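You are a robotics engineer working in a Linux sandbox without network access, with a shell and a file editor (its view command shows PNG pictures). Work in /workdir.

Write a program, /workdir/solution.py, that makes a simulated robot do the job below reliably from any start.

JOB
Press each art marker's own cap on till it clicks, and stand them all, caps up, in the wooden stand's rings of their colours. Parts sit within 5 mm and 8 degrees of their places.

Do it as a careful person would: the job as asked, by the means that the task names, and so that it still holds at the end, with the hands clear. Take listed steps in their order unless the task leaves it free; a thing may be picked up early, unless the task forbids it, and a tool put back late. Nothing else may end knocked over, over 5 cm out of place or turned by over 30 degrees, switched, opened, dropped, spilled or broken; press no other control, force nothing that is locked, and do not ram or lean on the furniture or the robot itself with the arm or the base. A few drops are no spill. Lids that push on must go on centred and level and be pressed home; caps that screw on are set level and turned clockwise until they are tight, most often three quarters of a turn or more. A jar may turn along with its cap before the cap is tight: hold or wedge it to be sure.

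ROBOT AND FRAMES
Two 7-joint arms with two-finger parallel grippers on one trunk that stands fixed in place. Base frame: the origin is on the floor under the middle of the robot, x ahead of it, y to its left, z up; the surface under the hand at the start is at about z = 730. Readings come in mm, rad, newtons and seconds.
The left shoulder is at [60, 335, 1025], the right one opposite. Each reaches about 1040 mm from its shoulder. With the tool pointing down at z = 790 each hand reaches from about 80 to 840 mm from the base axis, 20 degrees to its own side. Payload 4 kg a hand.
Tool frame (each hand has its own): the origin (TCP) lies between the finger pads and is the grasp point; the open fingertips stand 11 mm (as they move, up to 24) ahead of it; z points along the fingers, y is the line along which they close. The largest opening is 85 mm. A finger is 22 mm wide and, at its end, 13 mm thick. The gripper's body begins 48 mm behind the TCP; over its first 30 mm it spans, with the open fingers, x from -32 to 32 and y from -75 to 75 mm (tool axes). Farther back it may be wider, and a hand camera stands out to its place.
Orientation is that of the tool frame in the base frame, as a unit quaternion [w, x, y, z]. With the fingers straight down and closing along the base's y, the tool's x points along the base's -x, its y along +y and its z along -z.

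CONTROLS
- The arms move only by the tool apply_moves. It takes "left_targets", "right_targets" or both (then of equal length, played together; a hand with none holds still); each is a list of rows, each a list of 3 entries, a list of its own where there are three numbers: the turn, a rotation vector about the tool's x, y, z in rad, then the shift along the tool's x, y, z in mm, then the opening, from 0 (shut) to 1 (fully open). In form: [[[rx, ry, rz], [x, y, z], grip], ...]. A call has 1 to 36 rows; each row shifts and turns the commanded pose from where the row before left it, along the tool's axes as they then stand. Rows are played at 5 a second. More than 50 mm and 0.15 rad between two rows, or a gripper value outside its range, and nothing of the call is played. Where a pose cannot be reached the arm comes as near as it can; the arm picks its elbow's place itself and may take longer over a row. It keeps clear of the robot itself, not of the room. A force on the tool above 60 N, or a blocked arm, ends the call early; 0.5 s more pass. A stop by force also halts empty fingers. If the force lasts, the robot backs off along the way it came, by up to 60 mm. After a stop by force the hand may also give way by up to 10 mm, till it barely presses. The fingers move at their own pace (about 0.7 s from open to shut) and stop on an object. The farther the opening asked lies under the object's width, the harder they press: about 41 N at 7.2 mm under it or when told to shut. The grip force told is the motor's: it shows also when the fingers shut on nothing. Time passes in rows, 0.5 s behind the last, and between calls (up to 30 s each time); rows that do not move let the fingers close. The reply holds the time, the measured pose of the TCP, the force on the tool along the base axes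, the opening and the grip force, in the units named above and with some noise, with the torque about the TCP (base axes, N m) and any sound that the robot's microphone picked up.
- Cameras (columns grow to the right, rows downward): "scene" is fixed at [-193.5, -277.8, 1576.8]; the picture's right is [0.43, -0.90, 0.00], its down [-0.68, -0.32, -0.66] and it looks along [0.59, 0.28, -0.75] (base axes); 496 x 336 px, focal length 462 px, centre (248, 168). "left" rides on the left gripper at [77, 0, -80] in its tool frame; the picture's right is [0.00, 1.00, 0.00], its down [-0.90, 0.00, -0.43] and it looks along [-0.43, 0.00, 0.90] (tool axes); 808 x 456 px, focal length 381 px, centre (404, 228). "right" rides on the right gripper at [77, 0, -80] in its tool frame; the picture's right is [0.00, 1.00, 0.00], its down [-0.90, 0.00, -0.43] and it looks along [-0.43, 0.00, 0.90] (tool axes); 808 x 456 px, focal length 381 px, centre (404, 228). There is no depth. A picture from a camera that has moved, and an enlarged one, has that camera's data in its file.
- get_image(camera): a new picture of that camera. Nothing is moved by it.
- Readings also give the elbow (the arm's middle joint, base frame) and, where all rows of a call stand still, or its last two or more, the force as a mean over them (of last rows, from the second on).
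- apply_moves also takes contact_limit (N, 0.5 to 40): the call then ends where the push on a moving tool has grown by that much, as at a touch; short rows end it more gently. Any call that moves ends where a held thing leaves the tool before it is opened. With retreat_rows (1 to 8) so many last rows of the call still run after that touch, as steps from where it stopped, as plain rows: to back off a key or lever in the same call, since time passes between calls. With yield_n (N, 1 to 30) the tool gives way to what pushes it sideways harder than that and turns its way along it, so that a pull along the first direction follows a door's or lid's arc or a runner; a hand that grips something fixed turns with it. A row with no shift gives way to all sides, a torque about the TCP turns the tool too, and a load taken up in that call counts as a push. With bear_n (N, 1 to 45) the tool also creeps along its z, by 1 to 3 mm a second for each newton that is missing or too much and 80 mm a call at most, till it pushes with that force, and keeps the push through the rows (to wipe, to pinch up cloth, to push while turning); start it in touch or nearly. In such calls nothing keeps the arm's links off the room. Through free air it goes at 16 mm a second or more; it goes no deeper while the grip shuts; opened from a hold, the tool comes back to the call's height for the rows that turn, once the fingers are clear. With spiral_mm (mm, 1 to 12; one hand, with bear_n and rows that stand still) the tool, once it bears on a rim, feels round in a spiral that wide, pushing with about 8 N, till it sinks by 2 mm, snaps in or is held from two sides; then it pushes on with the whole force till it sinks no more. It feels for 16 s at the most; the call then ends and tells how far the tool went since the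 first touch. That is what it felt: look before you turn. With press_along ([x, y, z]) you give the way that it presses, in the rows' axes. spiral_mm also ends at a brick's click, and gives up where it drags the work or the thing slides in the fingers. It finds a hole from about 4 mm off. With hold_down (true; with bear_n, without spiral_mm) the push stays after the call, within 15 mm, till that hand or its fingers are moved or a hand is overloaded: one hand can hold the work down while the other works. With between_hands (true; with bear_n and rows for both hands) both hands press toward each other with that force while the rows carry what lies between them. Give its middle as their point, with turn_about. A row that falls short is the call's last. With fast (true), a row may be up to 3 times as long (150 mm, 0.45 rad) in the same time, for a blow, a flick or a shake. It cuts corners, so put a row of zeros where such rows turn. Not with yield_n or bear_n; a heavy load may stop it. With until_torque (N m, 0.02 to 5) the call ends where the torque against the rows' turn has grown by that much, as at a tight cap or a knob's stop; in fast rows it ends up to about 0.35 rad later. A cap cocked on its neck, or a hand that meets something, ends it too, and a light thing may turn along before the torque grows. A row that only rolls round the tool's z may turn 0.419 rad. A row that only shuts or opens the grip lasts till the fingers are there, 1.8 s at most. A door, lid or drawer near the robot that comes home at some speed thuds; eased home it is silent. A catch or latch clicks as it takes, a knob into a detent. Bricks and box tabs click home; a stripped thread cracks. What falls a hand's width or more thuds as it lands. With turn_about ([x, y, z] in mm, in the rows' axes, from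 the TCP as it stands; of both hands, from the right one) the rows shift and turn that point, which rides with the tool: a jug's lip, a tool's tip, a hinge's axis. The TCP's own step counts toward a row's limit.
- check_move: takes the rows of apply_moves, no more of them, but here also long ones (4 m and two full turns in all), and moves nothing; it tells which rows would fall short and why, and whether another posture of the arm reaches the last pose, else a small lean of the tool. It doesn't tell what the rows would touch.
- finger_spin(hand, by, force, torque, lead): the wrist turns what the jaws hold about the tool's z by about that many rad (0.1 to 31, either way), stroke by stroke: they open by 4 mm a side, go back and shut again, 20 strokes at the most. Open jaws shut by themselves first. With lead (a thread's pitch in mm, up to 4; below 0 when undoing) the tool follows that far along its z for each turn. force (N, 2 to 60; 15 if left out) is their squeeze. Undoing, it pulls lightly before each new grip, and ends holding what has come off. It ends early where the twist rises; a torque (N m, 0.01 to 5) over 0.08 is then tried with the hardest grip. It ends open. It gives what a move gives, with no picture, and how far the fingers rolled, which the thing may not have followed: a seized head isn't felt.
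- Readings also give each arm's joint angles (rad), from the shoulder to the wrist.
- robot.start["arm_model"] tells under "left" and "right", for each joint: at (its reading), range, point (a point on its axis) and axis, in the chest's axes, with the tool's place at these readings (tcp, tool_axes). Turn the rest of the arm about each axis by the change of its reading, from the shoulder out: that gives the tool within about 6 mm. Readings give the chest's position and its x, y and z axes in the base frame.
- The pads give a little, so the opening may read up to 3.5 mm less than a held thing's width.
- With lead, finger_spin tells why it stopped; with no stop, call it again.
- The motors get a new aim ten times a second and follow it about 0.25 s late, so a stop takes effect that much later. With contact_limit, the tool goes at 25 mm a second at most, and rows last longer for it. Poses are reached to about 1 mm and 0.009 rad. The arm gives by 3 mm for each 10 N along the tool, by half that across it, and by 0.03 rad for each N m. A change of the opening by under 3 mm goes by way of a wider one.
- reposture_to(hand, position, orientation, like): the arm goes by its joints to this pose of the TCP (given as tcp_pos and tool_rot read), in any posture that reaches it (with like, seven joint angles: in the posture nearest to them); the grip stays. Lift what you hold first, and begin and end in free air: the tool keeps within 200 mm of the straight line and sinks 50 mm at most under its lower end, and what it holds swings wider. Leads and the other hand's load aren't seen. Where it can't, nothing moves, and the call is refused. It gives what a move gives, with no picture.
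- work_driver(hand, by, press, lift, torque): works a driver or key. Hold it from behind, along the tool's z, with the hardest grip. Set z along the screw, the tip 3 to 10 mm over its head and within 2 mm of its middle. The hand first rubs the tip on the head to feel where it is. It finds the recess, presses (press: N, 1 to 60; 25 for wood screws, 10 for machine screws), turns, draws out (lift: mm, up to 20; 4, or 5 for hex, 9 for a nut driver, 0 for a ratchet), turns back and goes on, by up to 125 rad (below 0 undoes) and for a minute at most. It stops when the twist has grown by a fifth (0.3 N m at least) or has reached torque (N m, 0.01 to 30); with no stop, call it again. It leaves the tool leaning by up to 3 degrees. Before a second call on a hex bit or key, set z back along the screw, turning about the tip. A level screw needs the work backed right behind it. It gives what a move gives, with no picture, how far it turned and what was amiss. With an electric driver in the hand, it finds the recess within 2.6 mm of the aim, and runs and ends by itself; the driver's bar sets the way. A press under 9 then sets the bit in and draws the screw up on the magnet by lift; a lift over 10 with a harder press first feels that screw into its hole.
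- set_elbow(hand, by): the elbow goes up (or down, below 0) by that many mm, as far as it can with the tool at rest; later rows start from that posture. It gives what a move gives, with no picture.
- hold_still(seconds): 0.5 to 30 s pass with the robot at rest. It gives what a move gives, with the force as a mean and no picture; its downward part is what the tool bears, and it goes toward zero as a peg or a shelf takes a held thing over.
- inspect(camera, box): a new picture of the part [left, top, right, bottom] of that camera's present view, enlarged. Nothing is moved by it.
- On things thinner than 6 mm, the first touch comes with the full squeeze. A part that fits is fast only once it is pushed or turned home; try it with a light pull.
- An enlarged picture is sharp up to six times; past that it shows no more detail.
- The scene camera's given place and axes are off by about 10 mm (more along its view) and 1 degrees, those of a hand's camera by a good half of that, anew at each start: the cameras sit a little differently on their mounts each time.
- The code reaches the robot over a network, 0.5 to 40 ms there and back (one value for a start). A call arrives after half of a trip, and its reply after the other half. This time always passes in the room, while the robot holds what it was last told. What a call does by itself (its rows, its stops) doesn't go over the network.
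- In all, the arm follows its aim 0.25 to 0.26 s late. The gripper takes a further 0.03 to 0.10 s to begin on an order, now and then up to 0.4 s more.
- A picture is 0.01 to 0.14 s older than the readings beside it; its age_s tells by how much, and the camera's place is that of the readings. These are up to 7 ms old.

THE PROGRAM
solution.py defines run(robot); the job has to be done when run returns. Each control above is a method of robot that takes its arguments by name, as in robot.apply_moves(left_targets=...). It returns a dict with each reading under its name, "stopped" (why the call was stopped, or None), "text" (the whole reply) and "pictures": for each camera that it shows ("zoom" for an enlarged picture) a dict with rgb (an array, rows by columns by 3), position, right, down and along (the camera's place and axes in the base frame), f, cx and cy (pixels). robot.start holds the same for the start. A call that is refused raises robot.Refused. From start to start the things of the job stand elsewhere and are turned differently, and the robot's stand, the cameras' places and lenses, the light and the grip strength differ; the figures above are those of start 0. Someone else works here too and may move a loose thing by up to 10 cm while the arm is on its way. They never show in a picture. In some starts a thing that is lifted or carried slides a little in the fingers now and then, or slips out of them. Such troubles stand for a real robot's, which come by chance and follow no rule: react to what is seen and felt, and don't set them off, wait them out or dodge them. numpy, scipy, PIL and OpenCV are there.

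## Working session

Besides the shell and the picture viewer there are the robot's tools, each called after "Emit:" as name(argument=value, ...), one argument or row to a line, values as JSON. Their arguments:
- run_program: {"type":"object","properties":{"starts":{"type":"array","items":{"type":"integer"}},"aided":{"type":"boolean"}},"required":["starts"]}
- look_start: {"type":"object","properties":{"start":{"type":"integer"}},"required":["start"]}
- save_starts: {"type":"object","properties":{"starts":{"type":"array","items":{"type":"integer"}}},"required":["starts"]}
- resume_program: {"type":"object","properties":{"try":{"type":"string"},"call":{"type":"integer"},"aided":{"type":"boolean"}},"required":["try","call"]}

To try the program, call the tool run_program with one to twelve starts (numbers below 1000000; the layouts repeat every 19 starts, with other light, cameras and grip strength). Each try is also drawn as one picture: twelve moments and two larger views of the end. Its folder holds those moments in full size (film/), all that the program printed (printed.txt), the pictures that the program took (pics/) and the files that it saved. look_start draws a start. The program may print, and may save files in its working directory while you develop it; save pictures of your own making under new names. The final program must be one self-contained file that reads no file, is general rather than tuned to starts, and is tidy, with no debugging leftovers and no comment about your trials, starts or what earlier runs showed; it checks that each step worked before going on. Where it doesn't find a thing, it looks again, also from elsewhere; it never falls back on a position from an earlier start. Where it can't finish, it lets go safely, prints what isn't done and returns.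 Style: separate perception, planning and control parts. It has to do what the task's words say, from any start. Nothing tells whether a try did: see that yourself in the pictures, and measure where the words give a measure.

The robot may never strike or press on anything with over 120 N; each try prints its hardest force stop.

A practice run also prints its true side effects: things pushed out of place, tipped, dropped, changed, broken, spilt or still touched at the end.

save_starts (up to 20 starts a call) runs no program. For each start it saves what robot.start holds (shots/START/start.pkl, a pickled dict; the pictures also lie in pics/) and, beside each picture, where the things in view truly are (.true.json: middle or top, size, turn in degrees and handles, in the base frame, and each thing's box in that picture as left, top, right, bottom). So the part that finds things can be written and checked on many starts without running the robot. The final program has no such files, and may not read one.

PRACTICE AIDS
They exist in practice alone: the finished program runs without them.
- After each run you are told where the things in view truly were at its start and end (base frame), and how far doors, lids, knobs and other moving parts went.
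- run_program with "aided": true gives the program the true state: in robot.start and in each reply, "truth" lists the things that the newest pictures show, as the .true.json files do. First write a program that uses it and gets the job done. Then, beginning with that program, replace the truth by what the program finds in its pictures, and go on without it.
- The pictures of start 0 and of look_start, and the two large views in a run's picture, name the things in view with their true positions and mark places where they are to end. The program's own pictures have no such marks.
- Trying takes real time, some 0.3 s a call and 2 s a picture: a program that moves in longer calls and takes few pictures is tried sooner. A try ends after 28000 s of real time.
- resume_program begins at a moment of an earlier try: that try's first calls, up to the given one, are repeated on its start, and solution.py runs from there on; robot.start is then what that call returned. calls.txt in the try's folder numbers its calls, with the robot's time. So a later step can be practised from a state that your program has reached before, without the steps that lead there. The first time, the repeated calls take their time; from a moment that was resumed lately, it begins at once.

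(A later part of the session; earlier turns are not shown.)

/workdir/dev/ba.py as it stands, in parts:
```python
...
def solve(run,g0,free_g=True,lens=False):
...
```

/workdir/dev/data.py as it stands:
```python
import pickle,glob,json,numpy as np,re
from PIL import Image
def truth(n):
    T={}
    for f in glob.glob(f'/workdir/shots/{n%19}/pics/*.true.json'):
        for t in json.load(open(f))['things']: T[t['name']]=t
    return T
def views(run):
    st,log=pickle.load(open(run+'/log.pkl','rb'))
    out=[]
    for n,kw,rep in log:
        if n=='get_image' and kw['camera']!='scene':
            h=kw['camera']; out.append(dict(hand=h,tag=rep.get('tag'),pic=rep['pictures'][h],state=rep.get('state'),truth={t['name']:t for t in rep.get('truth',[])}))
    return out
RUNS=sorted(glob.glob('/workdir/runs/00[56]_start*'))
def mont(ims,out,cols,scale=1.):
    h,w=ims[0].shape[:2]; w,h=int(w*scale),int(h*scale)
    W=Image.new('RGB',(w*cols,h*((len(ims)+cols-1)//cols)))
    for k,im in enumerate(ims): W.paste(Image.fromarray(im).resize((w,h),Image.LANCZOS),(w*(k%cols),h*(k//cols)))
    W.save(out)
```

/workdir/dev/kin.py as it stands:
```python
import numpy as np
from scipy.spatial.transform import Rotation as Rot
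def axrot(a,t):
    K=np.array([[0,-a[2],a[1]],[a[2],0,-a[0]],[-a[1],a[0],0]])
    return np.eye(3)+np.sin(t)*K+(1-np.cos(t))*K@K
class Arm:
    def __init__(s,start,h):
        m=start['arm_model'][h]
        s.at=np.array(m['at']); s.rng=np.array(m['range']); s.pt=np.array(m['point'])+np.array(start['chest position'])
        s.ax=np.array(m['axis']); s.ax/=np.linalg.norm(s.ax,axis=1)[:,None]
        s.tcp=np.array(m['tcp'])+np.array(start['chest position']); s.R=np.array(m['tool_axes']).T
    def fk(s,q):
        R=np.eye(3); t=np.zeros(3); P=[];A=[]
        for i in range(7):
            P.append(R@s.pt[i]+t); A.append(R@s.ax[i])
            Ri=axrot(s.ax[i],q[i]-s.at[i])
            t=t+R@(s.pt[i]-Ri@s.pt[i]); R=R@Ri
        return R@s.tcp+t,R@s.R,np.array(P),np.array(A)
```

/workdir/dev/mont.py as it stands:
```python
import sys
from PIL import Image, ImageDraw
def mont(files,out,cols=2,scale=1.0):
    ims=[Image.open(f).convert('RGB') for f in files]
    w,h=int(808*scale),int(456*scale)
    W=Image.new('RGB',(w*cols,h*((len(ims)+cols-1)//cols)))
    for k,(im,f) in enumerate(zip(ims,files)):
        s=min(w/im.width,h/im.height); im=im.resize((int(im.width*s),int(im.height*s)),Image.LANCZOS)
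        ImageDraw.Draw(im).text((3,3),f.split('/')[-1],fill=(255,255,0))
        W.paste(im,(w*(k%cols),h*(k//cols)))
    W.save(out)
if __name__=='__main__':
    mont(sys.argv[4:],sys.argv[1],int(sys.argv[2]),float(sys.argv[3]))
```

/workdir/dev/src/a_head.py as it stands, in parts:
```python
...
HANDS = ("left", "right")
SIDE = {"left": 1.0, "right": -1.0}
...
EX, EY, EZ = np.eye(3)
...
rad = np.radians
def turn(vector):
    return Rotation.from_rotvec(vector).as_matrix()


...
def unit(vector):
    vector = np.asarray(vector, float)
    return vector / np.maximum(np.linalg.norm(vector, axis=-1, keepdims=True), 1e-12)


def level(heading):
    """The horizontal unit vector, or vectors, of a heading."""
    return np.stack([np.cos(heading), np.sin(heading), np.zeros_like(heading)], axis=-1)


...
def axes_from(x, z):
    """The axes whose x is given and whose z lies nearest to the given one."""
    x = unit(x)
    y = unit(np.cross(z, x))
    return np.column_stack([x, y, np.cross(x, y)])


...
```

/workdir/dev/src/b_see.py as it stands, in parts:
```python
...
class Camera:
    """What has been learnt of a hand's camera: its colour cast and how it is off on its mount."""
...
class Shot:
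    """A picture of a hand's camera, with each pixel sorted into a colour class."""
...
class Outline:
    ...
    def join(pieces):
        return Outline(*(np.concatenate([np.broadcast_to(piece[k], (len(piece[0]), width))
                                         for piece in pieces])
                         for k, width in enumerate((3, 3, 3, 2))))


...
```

View /workdir/dev/scenes0.png

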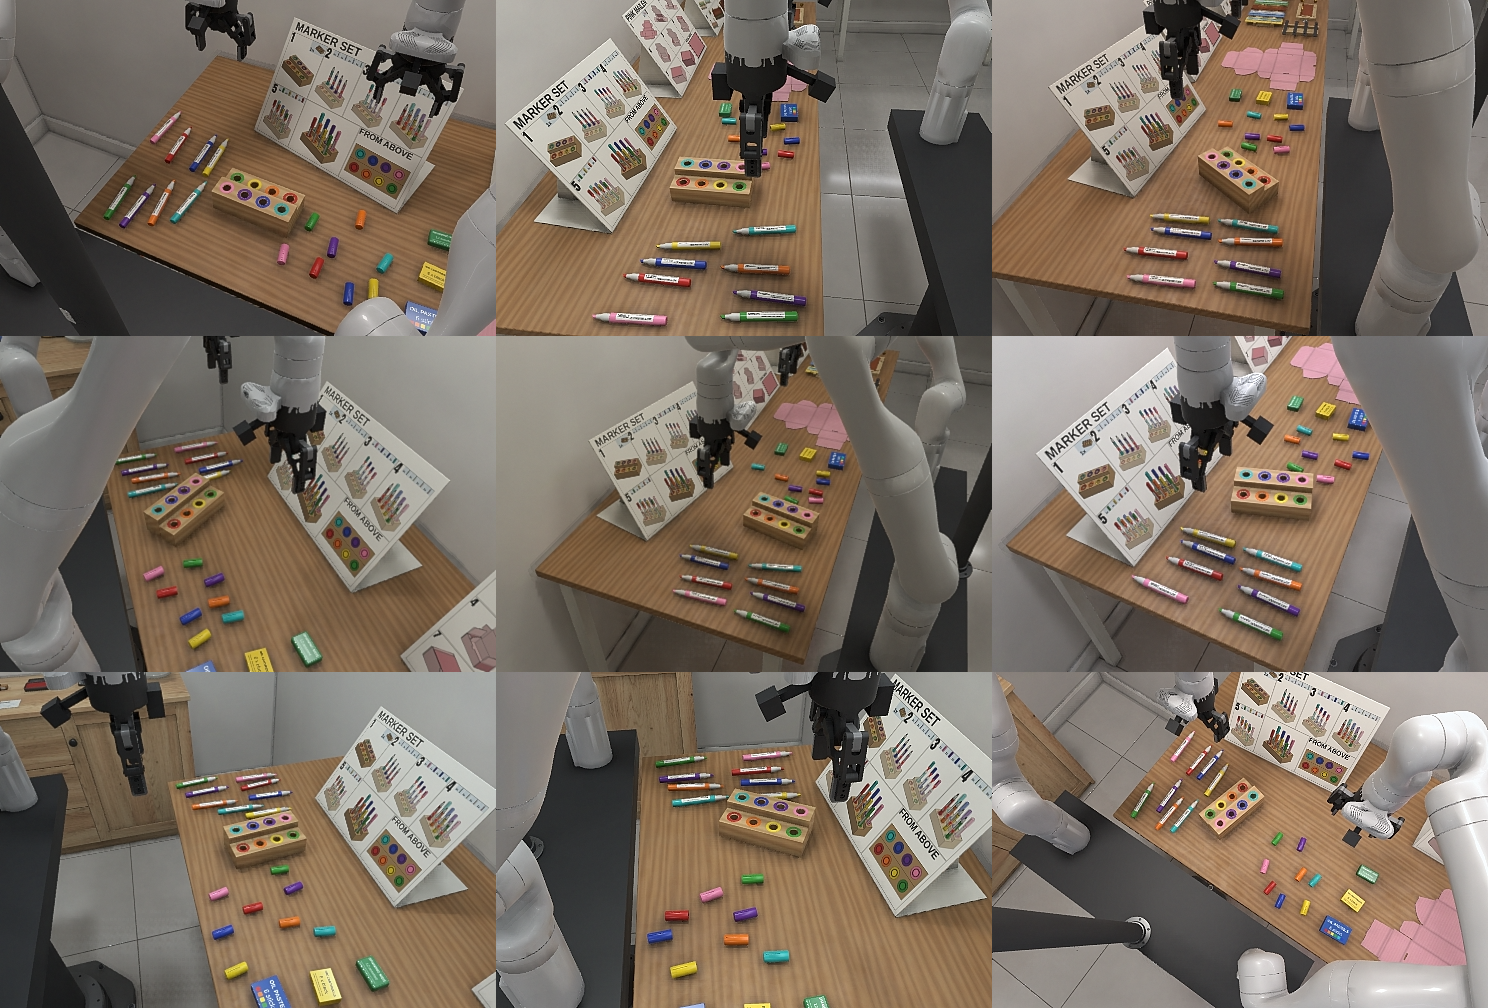

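View /workdir/dev/scenes1.png

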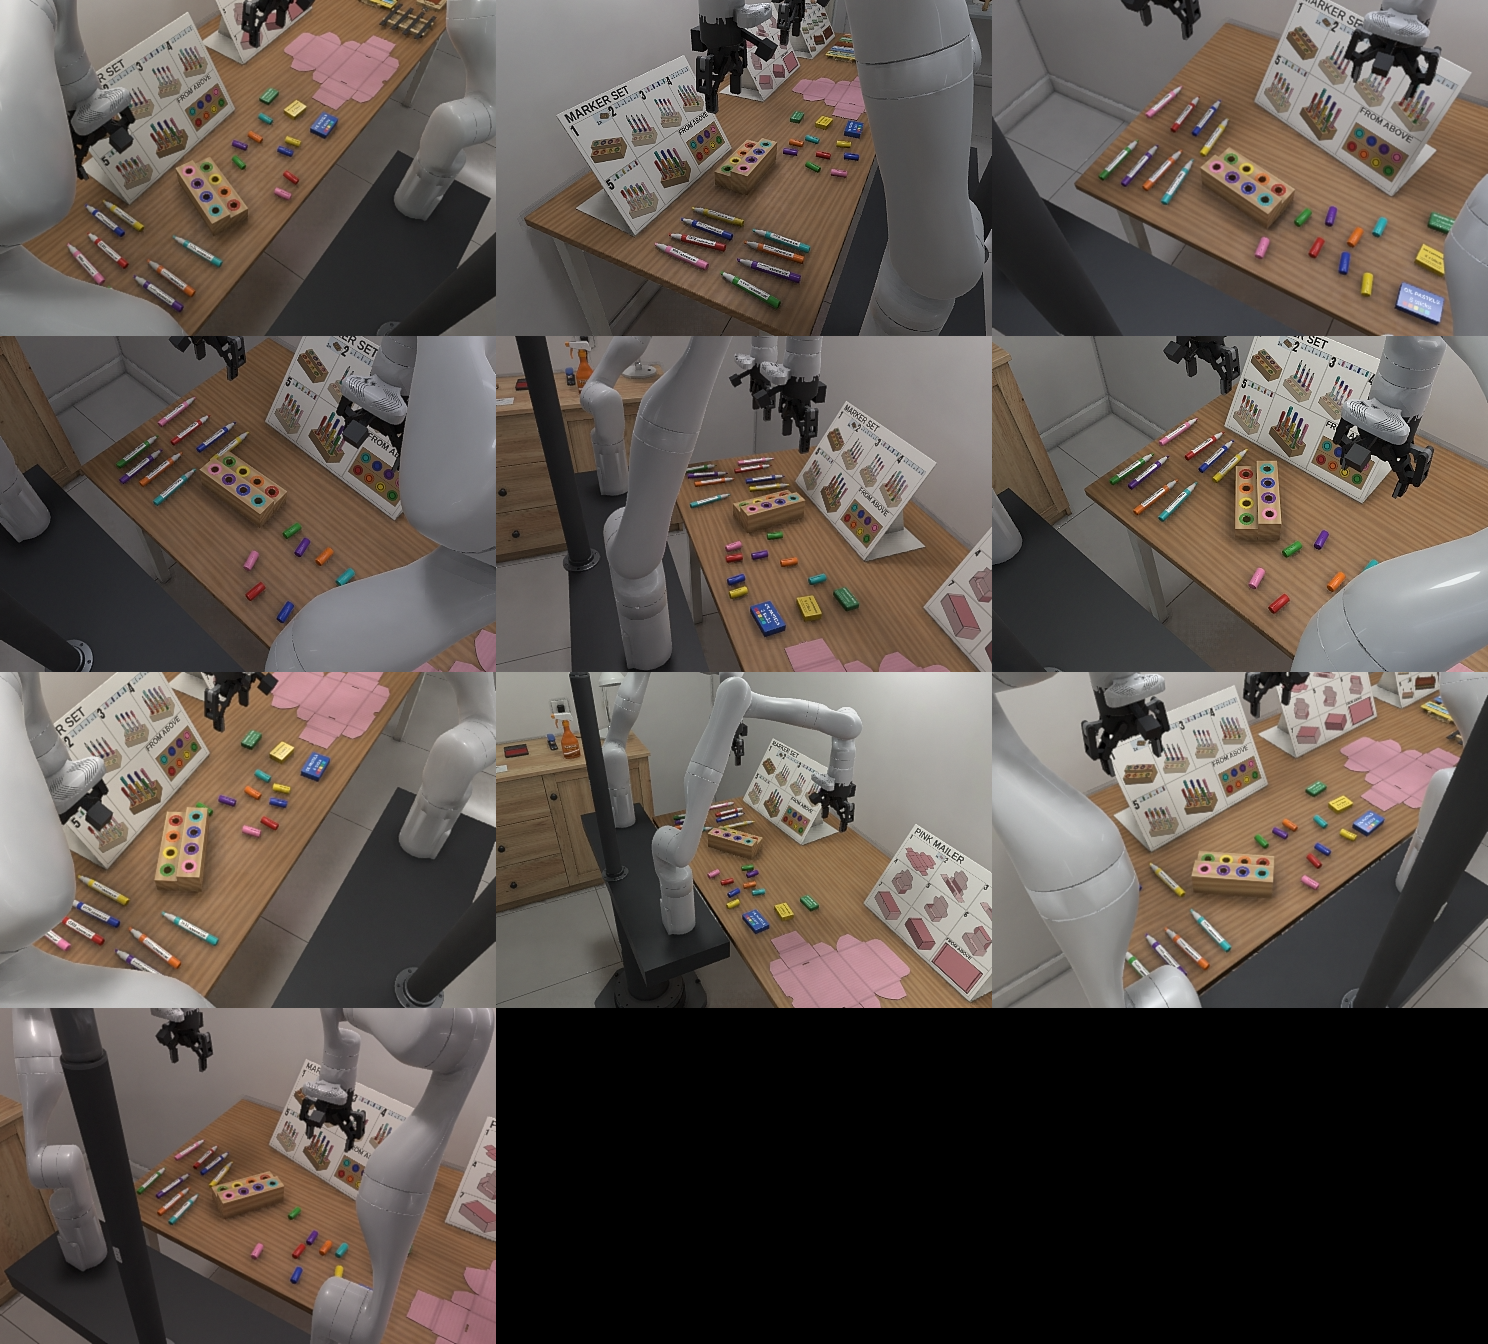

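```bash
cd /workdir/dev; python3 - <<'E'
from data import *
from kin import *
np.set_printoptions(precision=2,suppress=True,linewidth=200)
st,log=pickle.load(open(RUNS[0]+'/log.pkl','rb'))
for h in ('left','right'):
    a=Arm(st,h); print(h,a.rng.tolist())
    p,R,P,A=a.fk(np.zeros(7)); print(p,R.tolist()); print(np.c_[P,A])
def swivel(h,S,E,W):
    u=(W-S)/np.linalg.norm(W-S); out=np.cross([0,0,1],u); out/=np.linalg.norm(out); out*=1 if h=='left' else -1
    up=np.array([0,0,1])-u*u[2]; up/=np.linalg.norm(up)
    return np.degrees(np.arctan2((E-S)@out,(E-S)@up))
for run in RUNS[:4]:
    st,log=pickle.load(open(run+'/log.pkl','rb'))
    for h in ('left','right'):
        a=Arm(st,h); o=[]
        for r in [st]+[r for n,kw,r in log if h+'_targets' in kw]:
            q=np.array(r[h+'_joint angles']); p,R,P,A=a.fk(q)
            o.append('%.0f'%swivel(h,np.array([60,335*(1 if h=='left' else -1),1025]),np.array(r[h+'_elbow']),p-309.5*R[:,2]))
        print(run[-8:],h,' '.join(o))
for n in range(0,19,2):
    st=pickle.load(open(f'/workdir/shots/{n}/start.pkl','rb')); print(n,st['chest position'],st['left_tcp_pos'],st['right_tcp_pos'],st['left_joint angles'])
print(log[0][2].keys())
E
```

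```text
left [[-3.05433, 3.05433], [-2.19911, 2.19911], [-3.05433, 3.05433], [0.03491, 2.53073], [-3.05433, 3.05433], [-2.04204, 2.04204], [-3.05433, 3.05433]]
[  60.09  328.99 2069.44] [[-1.0000000646302567, 7.768448039487341e-05, 0.00015718473879200028], [-7.76568440793377e-05, -1.0000000665274398, 7.582527994036075e-05], [0.00015719063969664638, 0.0001758130768475826, 0.9999999847717421]]
[[  60.    330.2   896.4     0.      0.     -1.  ]
 [  60.01  335.61 1024.8    -0.      1.      0.  ]
 [  59.98  341.94 1235.18   -0.      0.      1.  ]
 [  59.94  335.54 1445.57   -0.      1.      0.  ]
 [  60.03  329.2  1654.01    0.     -0.      1.  ]
 [  60.02  329.01 1759.94   -0.      1.     -0.  ]
 [  60.06  328.88 1927.34    0.      0.      1.  ]]
right [[-3.05433, 3.05433], [-2.19911, 2.19911], [-3.05433, 3.05433], [0.03491, 2.53073], [-3.05433, 3.05433], [-2.04204, 2.04204], [-3.05433, 3.05433]]
[  60.11 -328.44 2069.41] [[-1.0000004049509867, -6.281396677630088e-06, -7.412228800138818e-06], [6.5520038389719905e-06, -1.000000041649929, -8.161299602796418e-05], [-7.4116937628104925e-06, -8.161300953444357e-05, 1.0000004466420895]]
[[  60.   -329.8   896.4     0.      0.      1.  ]
 [  60.01 -335.18 1024.8    -0.      1.      0.  ]
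 [  59.95 -341.53 1235.17    0.      0.     -1.  ]
 [  60.   -335.17 1445.59   -0.      1.     -0.  ]
 [  60.02 -328.87 1653.98    0.      0.     -1.  ]
 [  60.02 -328.67 1759.91   -0.      1.      0.  ]
 [  60.04 -328.47 1927.31    0.      0.     -1.  ]]
5_start0 left 22 2 24 25 6 13 3 -1 1 1 1
5_start0 right 43 26 21 41 43 15 26 9 9 8 7
5_start6 left 8 2 16 19 -11 12 -20 -31 -31 -31 11
5_start6 right 15 3 -3 25 28 -4 25 -13 -17 -18 -18
_start10 left 16 2 23 25 4 13 -4 -10 -2 -2 2
_start10 right 47 31 25 44 47 15 37 8 11 14 14
_start13 left 46 28 38 41 12 29 6 8 10 10 -4
_start13 right 15 2 -2 29 30 7 18 0 -4 2 2
0 [0.0, 0.2, 1024.8] [528.3, 126.3, 1024.3] [476.8, -261.3, 1054.9] [0.072, 0.574, -0.611, 1.244, 0.321, 1.417, 2.487]
2 [0.1, -0.1, 1024.7] [447.3, 106.8, 1059.3] [410.4, -208.0, 1090.1] [0.23, 0.367, -0.428, 1.398, 0.152, 1.408, 2.484]
4 [-0.0, 0.0, 1025.0] [505.5, 199.2, 1014.9] [479.8, -255.2, 1057.3] [-0.11, 0.468, -0.616, 1.442, 0.272, 1.316, 2.618]
6 [-0.0, 0.0, 1024.6] [418.8, 189.8, 1092.1] [421.3, -184.3, 1087.4] [-0.028, 0.209, -0.501, 1.503, 0.101, 1.456, 2.665]
8 [0.1, -0.1, 1024.8] [449.8, 95.9, 1030.9] [438.9, -320.4, 1048.0] [0.236, 0.405, -0.454, 1.443, 0.178, 1.335, 2.442]
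10 [0.0, -0.0, 1024.8] [438.8, 137.3, 1044.5] [464.2, -283.0, 1046.8] [0.005, 0.36, -0.66, 1.504, 0.223, 1.354, 2.459]
12 [-0.0, -0.1, 1024.8] [516.2, 169.8, 1002.2] [500.2, -212.7, 1062.1] [-0.159, 0.592, -0.857, 1.396, 0.445, 1.353, 2.435]
14 [0.0, 0.0, 1024.8] [523.9, 145.0, 997.3] [483.3, -248.6, 1020.6] [-0.047, 0.6, -0.749, 1.351, 0.407, 1.344, 2.438]
16 [-0.1, 0.1, 1024.8] [446.3, 110.9, 1033.6] [563.5, -366.6, 988.3] [0.138, 0.394, -0.555, 1.47, 0.209, 1.337, 2.435]
18 [-0.0, 0.0, 1024.8] [486.8, 312.5, 1094.6] [444.4, -117.5, 1037.9] [-0.651, 0.478, -1.136, 1.354, 0.431, 1.571, 2.704]
dict_keys(['stopped', 'text', 't', 'left_tcp_pos', 'left_tool_rot', 'left_force', 'left_mean force', 'left_wrist_torque', 'left_width', 'left_grip_force', 'left_joint angles', 'left_elbow', 'right_tcp_pos', 'right_tool_rot', 'right_force', 'right_mean force', 'right_wrist_torque', 'right_width', 'right_grip_force', 'right_joint angles', 'right_elbow', "left joints allow a turn about the tool's z of", "right joints allow a turn about the tool's z of", 'chest position', 'chest axes', 'truth', 'pictures'])
```

```bash
cd /workdir; ls runs/004_start0 runs/004_start0/film runs/004_start0/pics | head -80
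```

```text
runs/004_start0:
calls.txt
film
film.png
log.pkl
pics
printed.txt
solution.py

runs/004_start0/film:
00_0s.png
01_5s.png
02_11s.png
03_16s.png
04_22s.png
05_27s.png
06_37s.png
07_42s.png
08_47s.png
09_52s.png
10_56s.png
11_56s.png

runs/004_start0/pics:
000_left.json
000_left.png
000_right.json
000_right.png
000_scene.json
000_scene.png
025_left.json
025_left.png
026_right.json
026_right.png
030_left.json
030_left.png
031_right.json
031_right.png
036_left.json
036_left.png
037_right.json
037_right.png
038_scene.json
038_scene.png
068_left.json
068_left.png
069_right.json
069_right.png
070_scene.json
070_scene.png
```

```bash
cd /workdir/dev; cat > iksim.py <<'E'
from data import *
from kin import *
np.set_printoptions(precision=2,suppress=True,linewidth=200)
def step(a,q,p1,R1,w,lam=1e-3):
    for _ in range(6):
        p,R,P,A=a.fk(q)
        J=np.vstack([np.cross(A,p-P).T/1000,A.T])
        e=np.r_[(p1-p)/1000,Rot.from_matrix(R1@R.T).as_rotvec()]
        if np.abs(e).max()<1e-4: break
        Jw=J*w; q=q+w*(Jw.T@np.linalg.solve(Jw@Jw.T+lam**2*np.eye(6),e))
    return q
if __name__=='__main__':
  for run in RUNS[:3]:
    st,log=pickle.load(open(run+'/log.pkl','rb'))
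    for h in ('left','right'):
        a=Arm(st,h); prev=st; o=[]
        for n,kw,r in log:
            if h+'_targets' in kw:
                q=np.array(prev[h+'_joint angles']); q0=q.copy(); p,R,_,_=a.fk(q)
                for rv,sh,g in kw[h+'_targets']:
                    p=p+R@sh; R=R@Rot.from_rotvec(rv).as_matrix(); q=step(a,q,p,R,np.ones(7))
                qq=np.array(r[h+'_joint angles'])
                o.append('%.2f/%.2f'%(q[2]-q0[2],qq[2]-q0[2]))
            if h+'_joint angles' in r: prev=r
        print(run[-8:],h,' '.join(o))
E
python3 iksim.py; python3 - <<'E'
import pickle
st,log=pickle.load(open('/workdir/runs/005_start0/log.pkl','rb'))
print(log[0][2]['text'][:1500])
E
cd /workdir; python3 dev/mont.py dev/m.png 2 0.9 runs/004_start0/pics/{025_left,026_right,036_left,037_right,038_scene,068_left}.png
```

```text
5_start0 left -0.10/-0.10 -0.04/-0.02 0.07/0.06 0.44/0.43 -0.14/-0.33 0.45/0.44 0.20/0.20 -0.10/-0.10 0.00/0.00 0.16/0.17
5_start0 right -0.25/-0.26 -0.29/-0.29 0.67/0.68 0.12/0.11 0.38/0.40 -0.21/-0.37 0.52/0.54 0.22/0.20 -0.11/-0.06 0.00/0.00
5_start6 left -0.05/-0.04 0.06/0.06 0.07/0.06 0.84/0.85 -0.88/-0.81 1.18/1.17 0.11/0.10 -0.23/-0.01 0.00/0.00 -0.08/-0.06
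5_start6 right -0.05/-0.04 0.37/0.42 -0.32/-0.34 0.13/0.12 0.86/0.87 -0.97/-0.98 1.42/1.43 -0.06/-0.06 -0.25/-0.02 0.00/0.00
_start10 left -0.04/-0.03 0.00/0.02 0.06/0.06 0.51/0.50 -0.30/-0.37 0.69/0.67 0.14/0.13 -0.21/-0.22 0.00/0.00 0.07/0.08
_start10 right -0.20/-0.21 -0.23/-0.25 0.61/0.61 0.16/0.15 0.35/0.37 -0.30/-0.45 0.65/0.67 0.18/0.16 -0.20/-0.18 0.00/0.00
t: 2.0
left_tcp_pos: [330.7, 167.1, 1078.4]
left_tool_rot: [0.0, 0.0, 1.0, 0.0]
left_force: [0.1, 0.7, -0.2]
left_mean force: [-1.09, 0.23, 0.27]
left_wrist_torque: [0.01, 0.0, -0.01]
left_width: 85.2
left_grip_force: 0.0
left_joint angles: [-0.145, 0.045, -0.709, 1.721, 0.03, 1.386, 2.573]
left_elbow: [73.0, 338.0, 1445.1]
right_tcp_pos: [329.8, -170.4, 1078.8]
right_tool_rot: [0.001, 0.0, 1.0, 0.0]
right_force: [-0.6, -0.7, 0.0]
right_mean force: [0.3, 0.07, -0.29]
right_wrist_torque: [-0.01, 0.0, -0.02]
right_width: 85.4
right_grip_force: 0.1
right_joint angles: [-0.731, 0.312, -1.6, 1.717, 0.316, 1.44, 2.231]
right_elbow: [144.9, -419.3, 1427.1]
left joints allow a turn about the tool's z of: [0.524, -5.585]
right joints allow a turn about the tool's z of: [5.585, -1.745]
chest position: [0.0, 0.2, 1024.8]
chest axes: [[1.0, 0.0, 0.0], [0.0, 1.0, 0.0], [0.0, 0.0, 1.0]]
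```

View /workdir/dev/m.png

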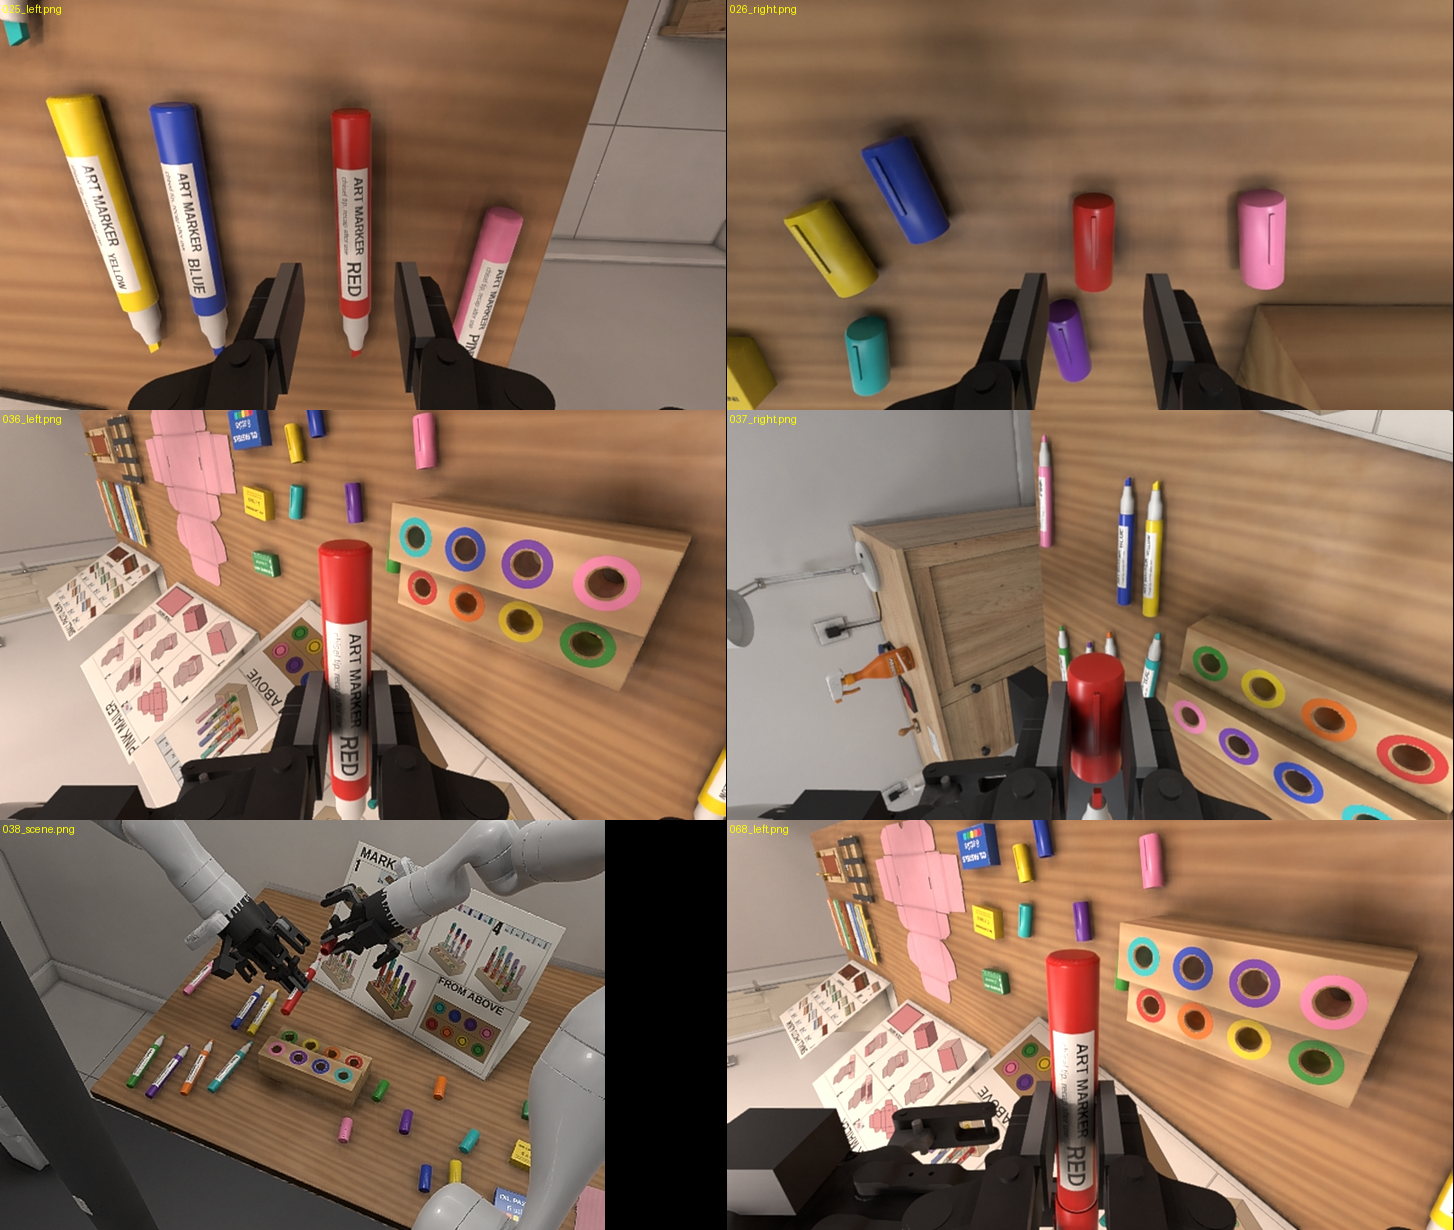

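```bash
cd /workdir/dev; cat > mate_search.py <<'E'
from data import *
exec(open('src/a_head.py').read())
np.set_printoptions(precision=2,suppress=True,linewidth=200)
def posture(h,p,R,swivel):
    S=np.array([60,335*SIDE[h],1025.]); W=p-309.5*R[...,2]; d=np.linalg.norm(W-S,axis=-1); u=(W-S)/d[...,None]
    dd=np.clip(d,244,734); a=(420.8**2-314.4**2+dd*dd)/(2*dd); r=np.sqrt(420.8**2-a*a)
    out=unit(np.cross(EZ,u))*SIDE[h]; up=unit(EZ-u*u[...,2:])
    E=S+a[...,None]*u+r[...,None]*(np.cos(swivel)*up+np.sin(swivel)*out)
    f=np.einsum('...ji,...j->...i',R,unit(E-W))
    return d,np.arccos(-f[...,2]),np.arctan2(SIDE[h]*f[...,1],-f[...,0]),E,W
if __name__=='__main__':
    st,log=pickle.load(open(RUNS[0]+'/log.pkl','rb'))
    for h in HANDS:
        for n,kw,r in log[:22]:
            if h+'_targets' in kw:
                q=r[h+'_tool_rot']; R=Rotation.from_quat(q[1:]+q[:1]).as_matrix(); p=np.array(r[h+'_tcp_pos'])
                E=np.array(r[h+'_elbow']); f=R.T@unit(E-(p-309.5*R[:,2]))
                print(h,np.array([np.arccos(-f[2]),np.arctan2(SIDE[h]*f[1],-f[0])]),r[h+'_joint angles'][5:],end=' | ')
        print()
    for M in ([330,-200,930],[420,-150,930],[580,-230,930]):
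        M=np.array(M,float); res=[]
        for az in range(-180,180,15):
          for el in (-30,-15,0,15,30,45,60,75):
            a=level(rad(az))*np.cos(rad(el))+EZ*np.sin(rad(el))
            B=axes_from(a,-EZ)
            for mid in range(-60,61,15):
              for rel in (-100,100):
                RL=turn(a*rad(mid-rel/2))@B; RR=turn(a*rad(mid+rel/2))@B@turn(EZ*np.pi)
                if max(RL[2,2],RR[2,2])>-0.3: continue
                m=[]
                for h,p,R in (('left',M-32*a,RL),('right',M+32*a,RR)):
                    for sw in (5,35):
                        d,q6,q7,E,W=posture(h,p,R,rad(sw))
                        m+=[(d-244)/200,(735-d)/100,q6,2.04-q6,(3.05-abs(q7))*np.sin(q6)]
                if RL[1,2]>RR[1,2]: continue
                res.append((min(m),az,el,mid,rel,np.round(RL[:,2],2),np.round(RR[:,2],2)))
        res.sort(key=lambda r:-r[0]); print(M)
        for r in res[:7]: print('  %.2f'%r[0],*r[1:])
E
python3 mate_search.py
```

```text
left [1.39 2.56] [1.386, 2.573] | left [1.31 1.97] [1.3, 1.986] | left [1.09 1.94] [1.079, 1.965] | left [0.94 0.16] [0.932, 0.18] | left [0.87 0.92] [0.881, 0.944] | left [ 0.96 -1.41] [0.946, -1.393] | left [ 1.24 -2.  ] [1.251, -1.977] | left [ 1.  -0.4] [0.99, -0.379] | left [ 0.99 -0.4 ] [0.99, -0.379] | left [1.41 1.73] [1.396, 1.752] | 
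right [1.44 2.21] [1.44, 2.231] | right [1.43 1.4 ] [1.429, 1.428] | right [1.37 1.78] [1.367, 1.803] | 
[ 330. -200.  930.]
  0.67 -135 -15 0 -100 [ 0.66 -0.42 -0.62] [-0.42  0.66 -0.62]
  0.65 -135 -30 0 -100 [ 0.77 -0.31 -0.56] [-0.31  0.77 -0.56]
  0.61 -120 -15 0 -100 [ 0.75 -0.24 -0.62] [-0.58  0.53 -0.62]
  0.60 -150 -30 -15 -100 [ 0.64 -0.29 -0.71] [-0.27  0.89 -0.37]
  0.58 -135 -30 -15 -100 [ 0.7  -0.12 -0.71] [-0.49  0.79 -0.37]
  0.58 -165 15 15 -100 [ 0.13 -0.9  -0.41] [-0.35  0.5  -0.79]
  0.58 -165 30 15 -100 [ 0.03 -0.93 -0.37] [-0.54  0.45 -0.71]
[ 420. -150.  930.]
  0.75 -135 -30 0 -100 [ 0.77 -0.31 -0.56] [-0.31  0.77 -0.56]
  0.60 -120 -15 15 -100 [ 0.84 -0.36 -0.41] [-0.39  0.47 -0.79]
  0.59 -150 -30 0 -100 [ 0.66 -0.5  -0.56] [-0.1   0.82 -0.56]
  0.56 -120 -30 0 -100 [ 0.82 -0.1  -0.56] [-0.5   0.66 -0.56]
  0.56 -150 -30 -15 -100 [ 0.64 -0.29 -0.71] [-0.27  0.89 -0.37]
  0.53 -135 -15 0 -100 [ 0.66 -0.42 -0.62] [-0.42  0.66 -0.62]
  0.52 -150 15 15 -100 [ 0.36 -0.84 -0.41] [-0.47  0.39 -0.79]
[ 580. -230.  930.]
  0.68 -135 -30 15 -100 [ 0.79 -0.49 -0.37] [-0.12  0.7  -0.71]
  0.58 -150 -30 15 -100 [ 0.64 -0.68 -0.37] [ 0.07  0.7  -0.71]
  0.56 -135 -15 15 -100 [ 0.72 -0.56 -0.41] [-0.26  0.56 -0.79]
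  0.56 -15 15 15 100 [ 0.06 -0.61 -0.79] [ 0.34  0.85 -0.41]
  0.50 0 15 15 100 [ 0.21 -0.57 -0.79] [ 0.11  0.91 -0.41]
  0.49 -30 15 15 100 [-0.1  -0.6  -0.79] [ 0.55  0.73 -0.41]
  0.49 -30 30 15 100 [ 0.07 -0.7  -0.71] [ 0.64  0.68 -0.37]
```

```bash
cd /workdir/dev; df -h /workdir | tail -1; du -sh ../runs; cat ../runs/004_start0/pics/036_left.json; echo; sed -n 1,4p ../runs/004_start0/calls.txt | cut -c1-200; python3 - <<'E'
from data import *
exec(open('src/a_head.py').read()+open('src/b_see.py').read())
np.set_printoptions(precision=2,suppress=True,linewidth=200)
for run in RUNS[:4]:
    V=views(run)
    for h in HANDS:
        vs=[v for v in V if v['hand']==h][:3]
        cam=Camera(vs[0]['pic'])
        print(run[-8:],h,[ (lambda s:(np.array(v['pic']['position'])-s.tool.p)@s.tool.R)(Shot(v['pic'],cam,v['state'][h+'_tcp_pos'])) for v in vs])
st,log=pickle.load(open('/workdir/runs/004_start0/log.pkl','rb'))
for i,(n,kw,r) in enumerate(log):
    if r.get('stopped') or r.get('heard'): print(i,n,{k:v for k,v in kw.items() if 'targets' not in k},[v[0] for k,v in kw.items() if 'targets' in k],r['stopped'],r.get('heard'))
print(log[24][2].keys())
E
```

```text
/dev/vda        252G  1.7G   80G   3% /
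290M	../runs
{"position": [304.5, 69.5, 1019.9], "right": [-0.0029, 0.7061, -0.7081], "down": [0.9017, 0.3081, 0.3035], "along": [0.4325, -0.6376, -0.6375], "f": 381.4, "cx": 404.0, "cy": 228.0, "age_s": 0.019}
1 1.6 s apply_moves
2 2.6 s hold_still
3 4.1 s hold_still
4 5.3 s apply_moves
5_start0 left [array([ 76.13,   0.04, -80.57]), array([ 76.37,   0.25, -81.03]), array([ 75.95,   0.16, -80.76])]
5_start0 right [array([ 77.52,   0.21, -78.98]), array([ 77.53,   0.38, -79.37]), array([ 77.54,   0.31, -79.37])]
5_start6 left [array([ 77.55,  -0.68, -80.36]), array([ 77.25,  -0.94, -80.42]), array([ 77.32,  -0.78, -80.18])]
5_start6 right [array([ 76.22,   0.01, -79.48]), array([ 76.6 ,   0.12, -78.92]), array([ 76.67,   0.2 , -79.03])]
_start10 left [array([ 75.86,   0.59, -81.04]), array([ 75.63,   0.14, -80.57]), array([ 75.95,   0.26, -80.78])]
_start10 right [array([ 77.7 ,  -0.07, -79.3 ]), array([ 77.87,  -0.37, -79.33]), array([ 77.23,   0.15, -79.64])]
_start13 left [array([ 77.66,   0.34, -80.64]), array([ 77.65,   0.22, -80.54]), array([ 77.65,   0.13, -80.91])]
_start13 right [array([ 76.65,  -0.39, -79.25]), array([ 76.89,  -0.82, -79.44]), array([ 76.87,  -0.77, -79.73])]
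6 apply_moves {'contact_limit': 4} [[[0.0, 0.0, 0.0], [0.0, 0.0, 40.0], 0.0]] stopped in row 1 (right hand): the force on the tool changed by as much as was asked; the commanded pose now lies on the row's line, as far along as the tool got None
11 apply_moves {'contact_limit': 4} [[[-0.00015384605128217433, -0.00015384605128217433, 0.0], [0.003753900184509069, 0.0347076382770294, 1.9691767385696022], 0.3]] stopped in row 8 (right hand): the force on the tool changed by as much as was asked; the commanded pose now lies on the row's line, as far along as the tool got None
51 apply_moves {} [[[0.0, 0.0, 0.0], [-1.5, 1.8369701987210297e-16, 0.0], 0.0]] None snap
dict_keys(['stopped', 'text', 'taken', 'truth', 'pictures'])
```

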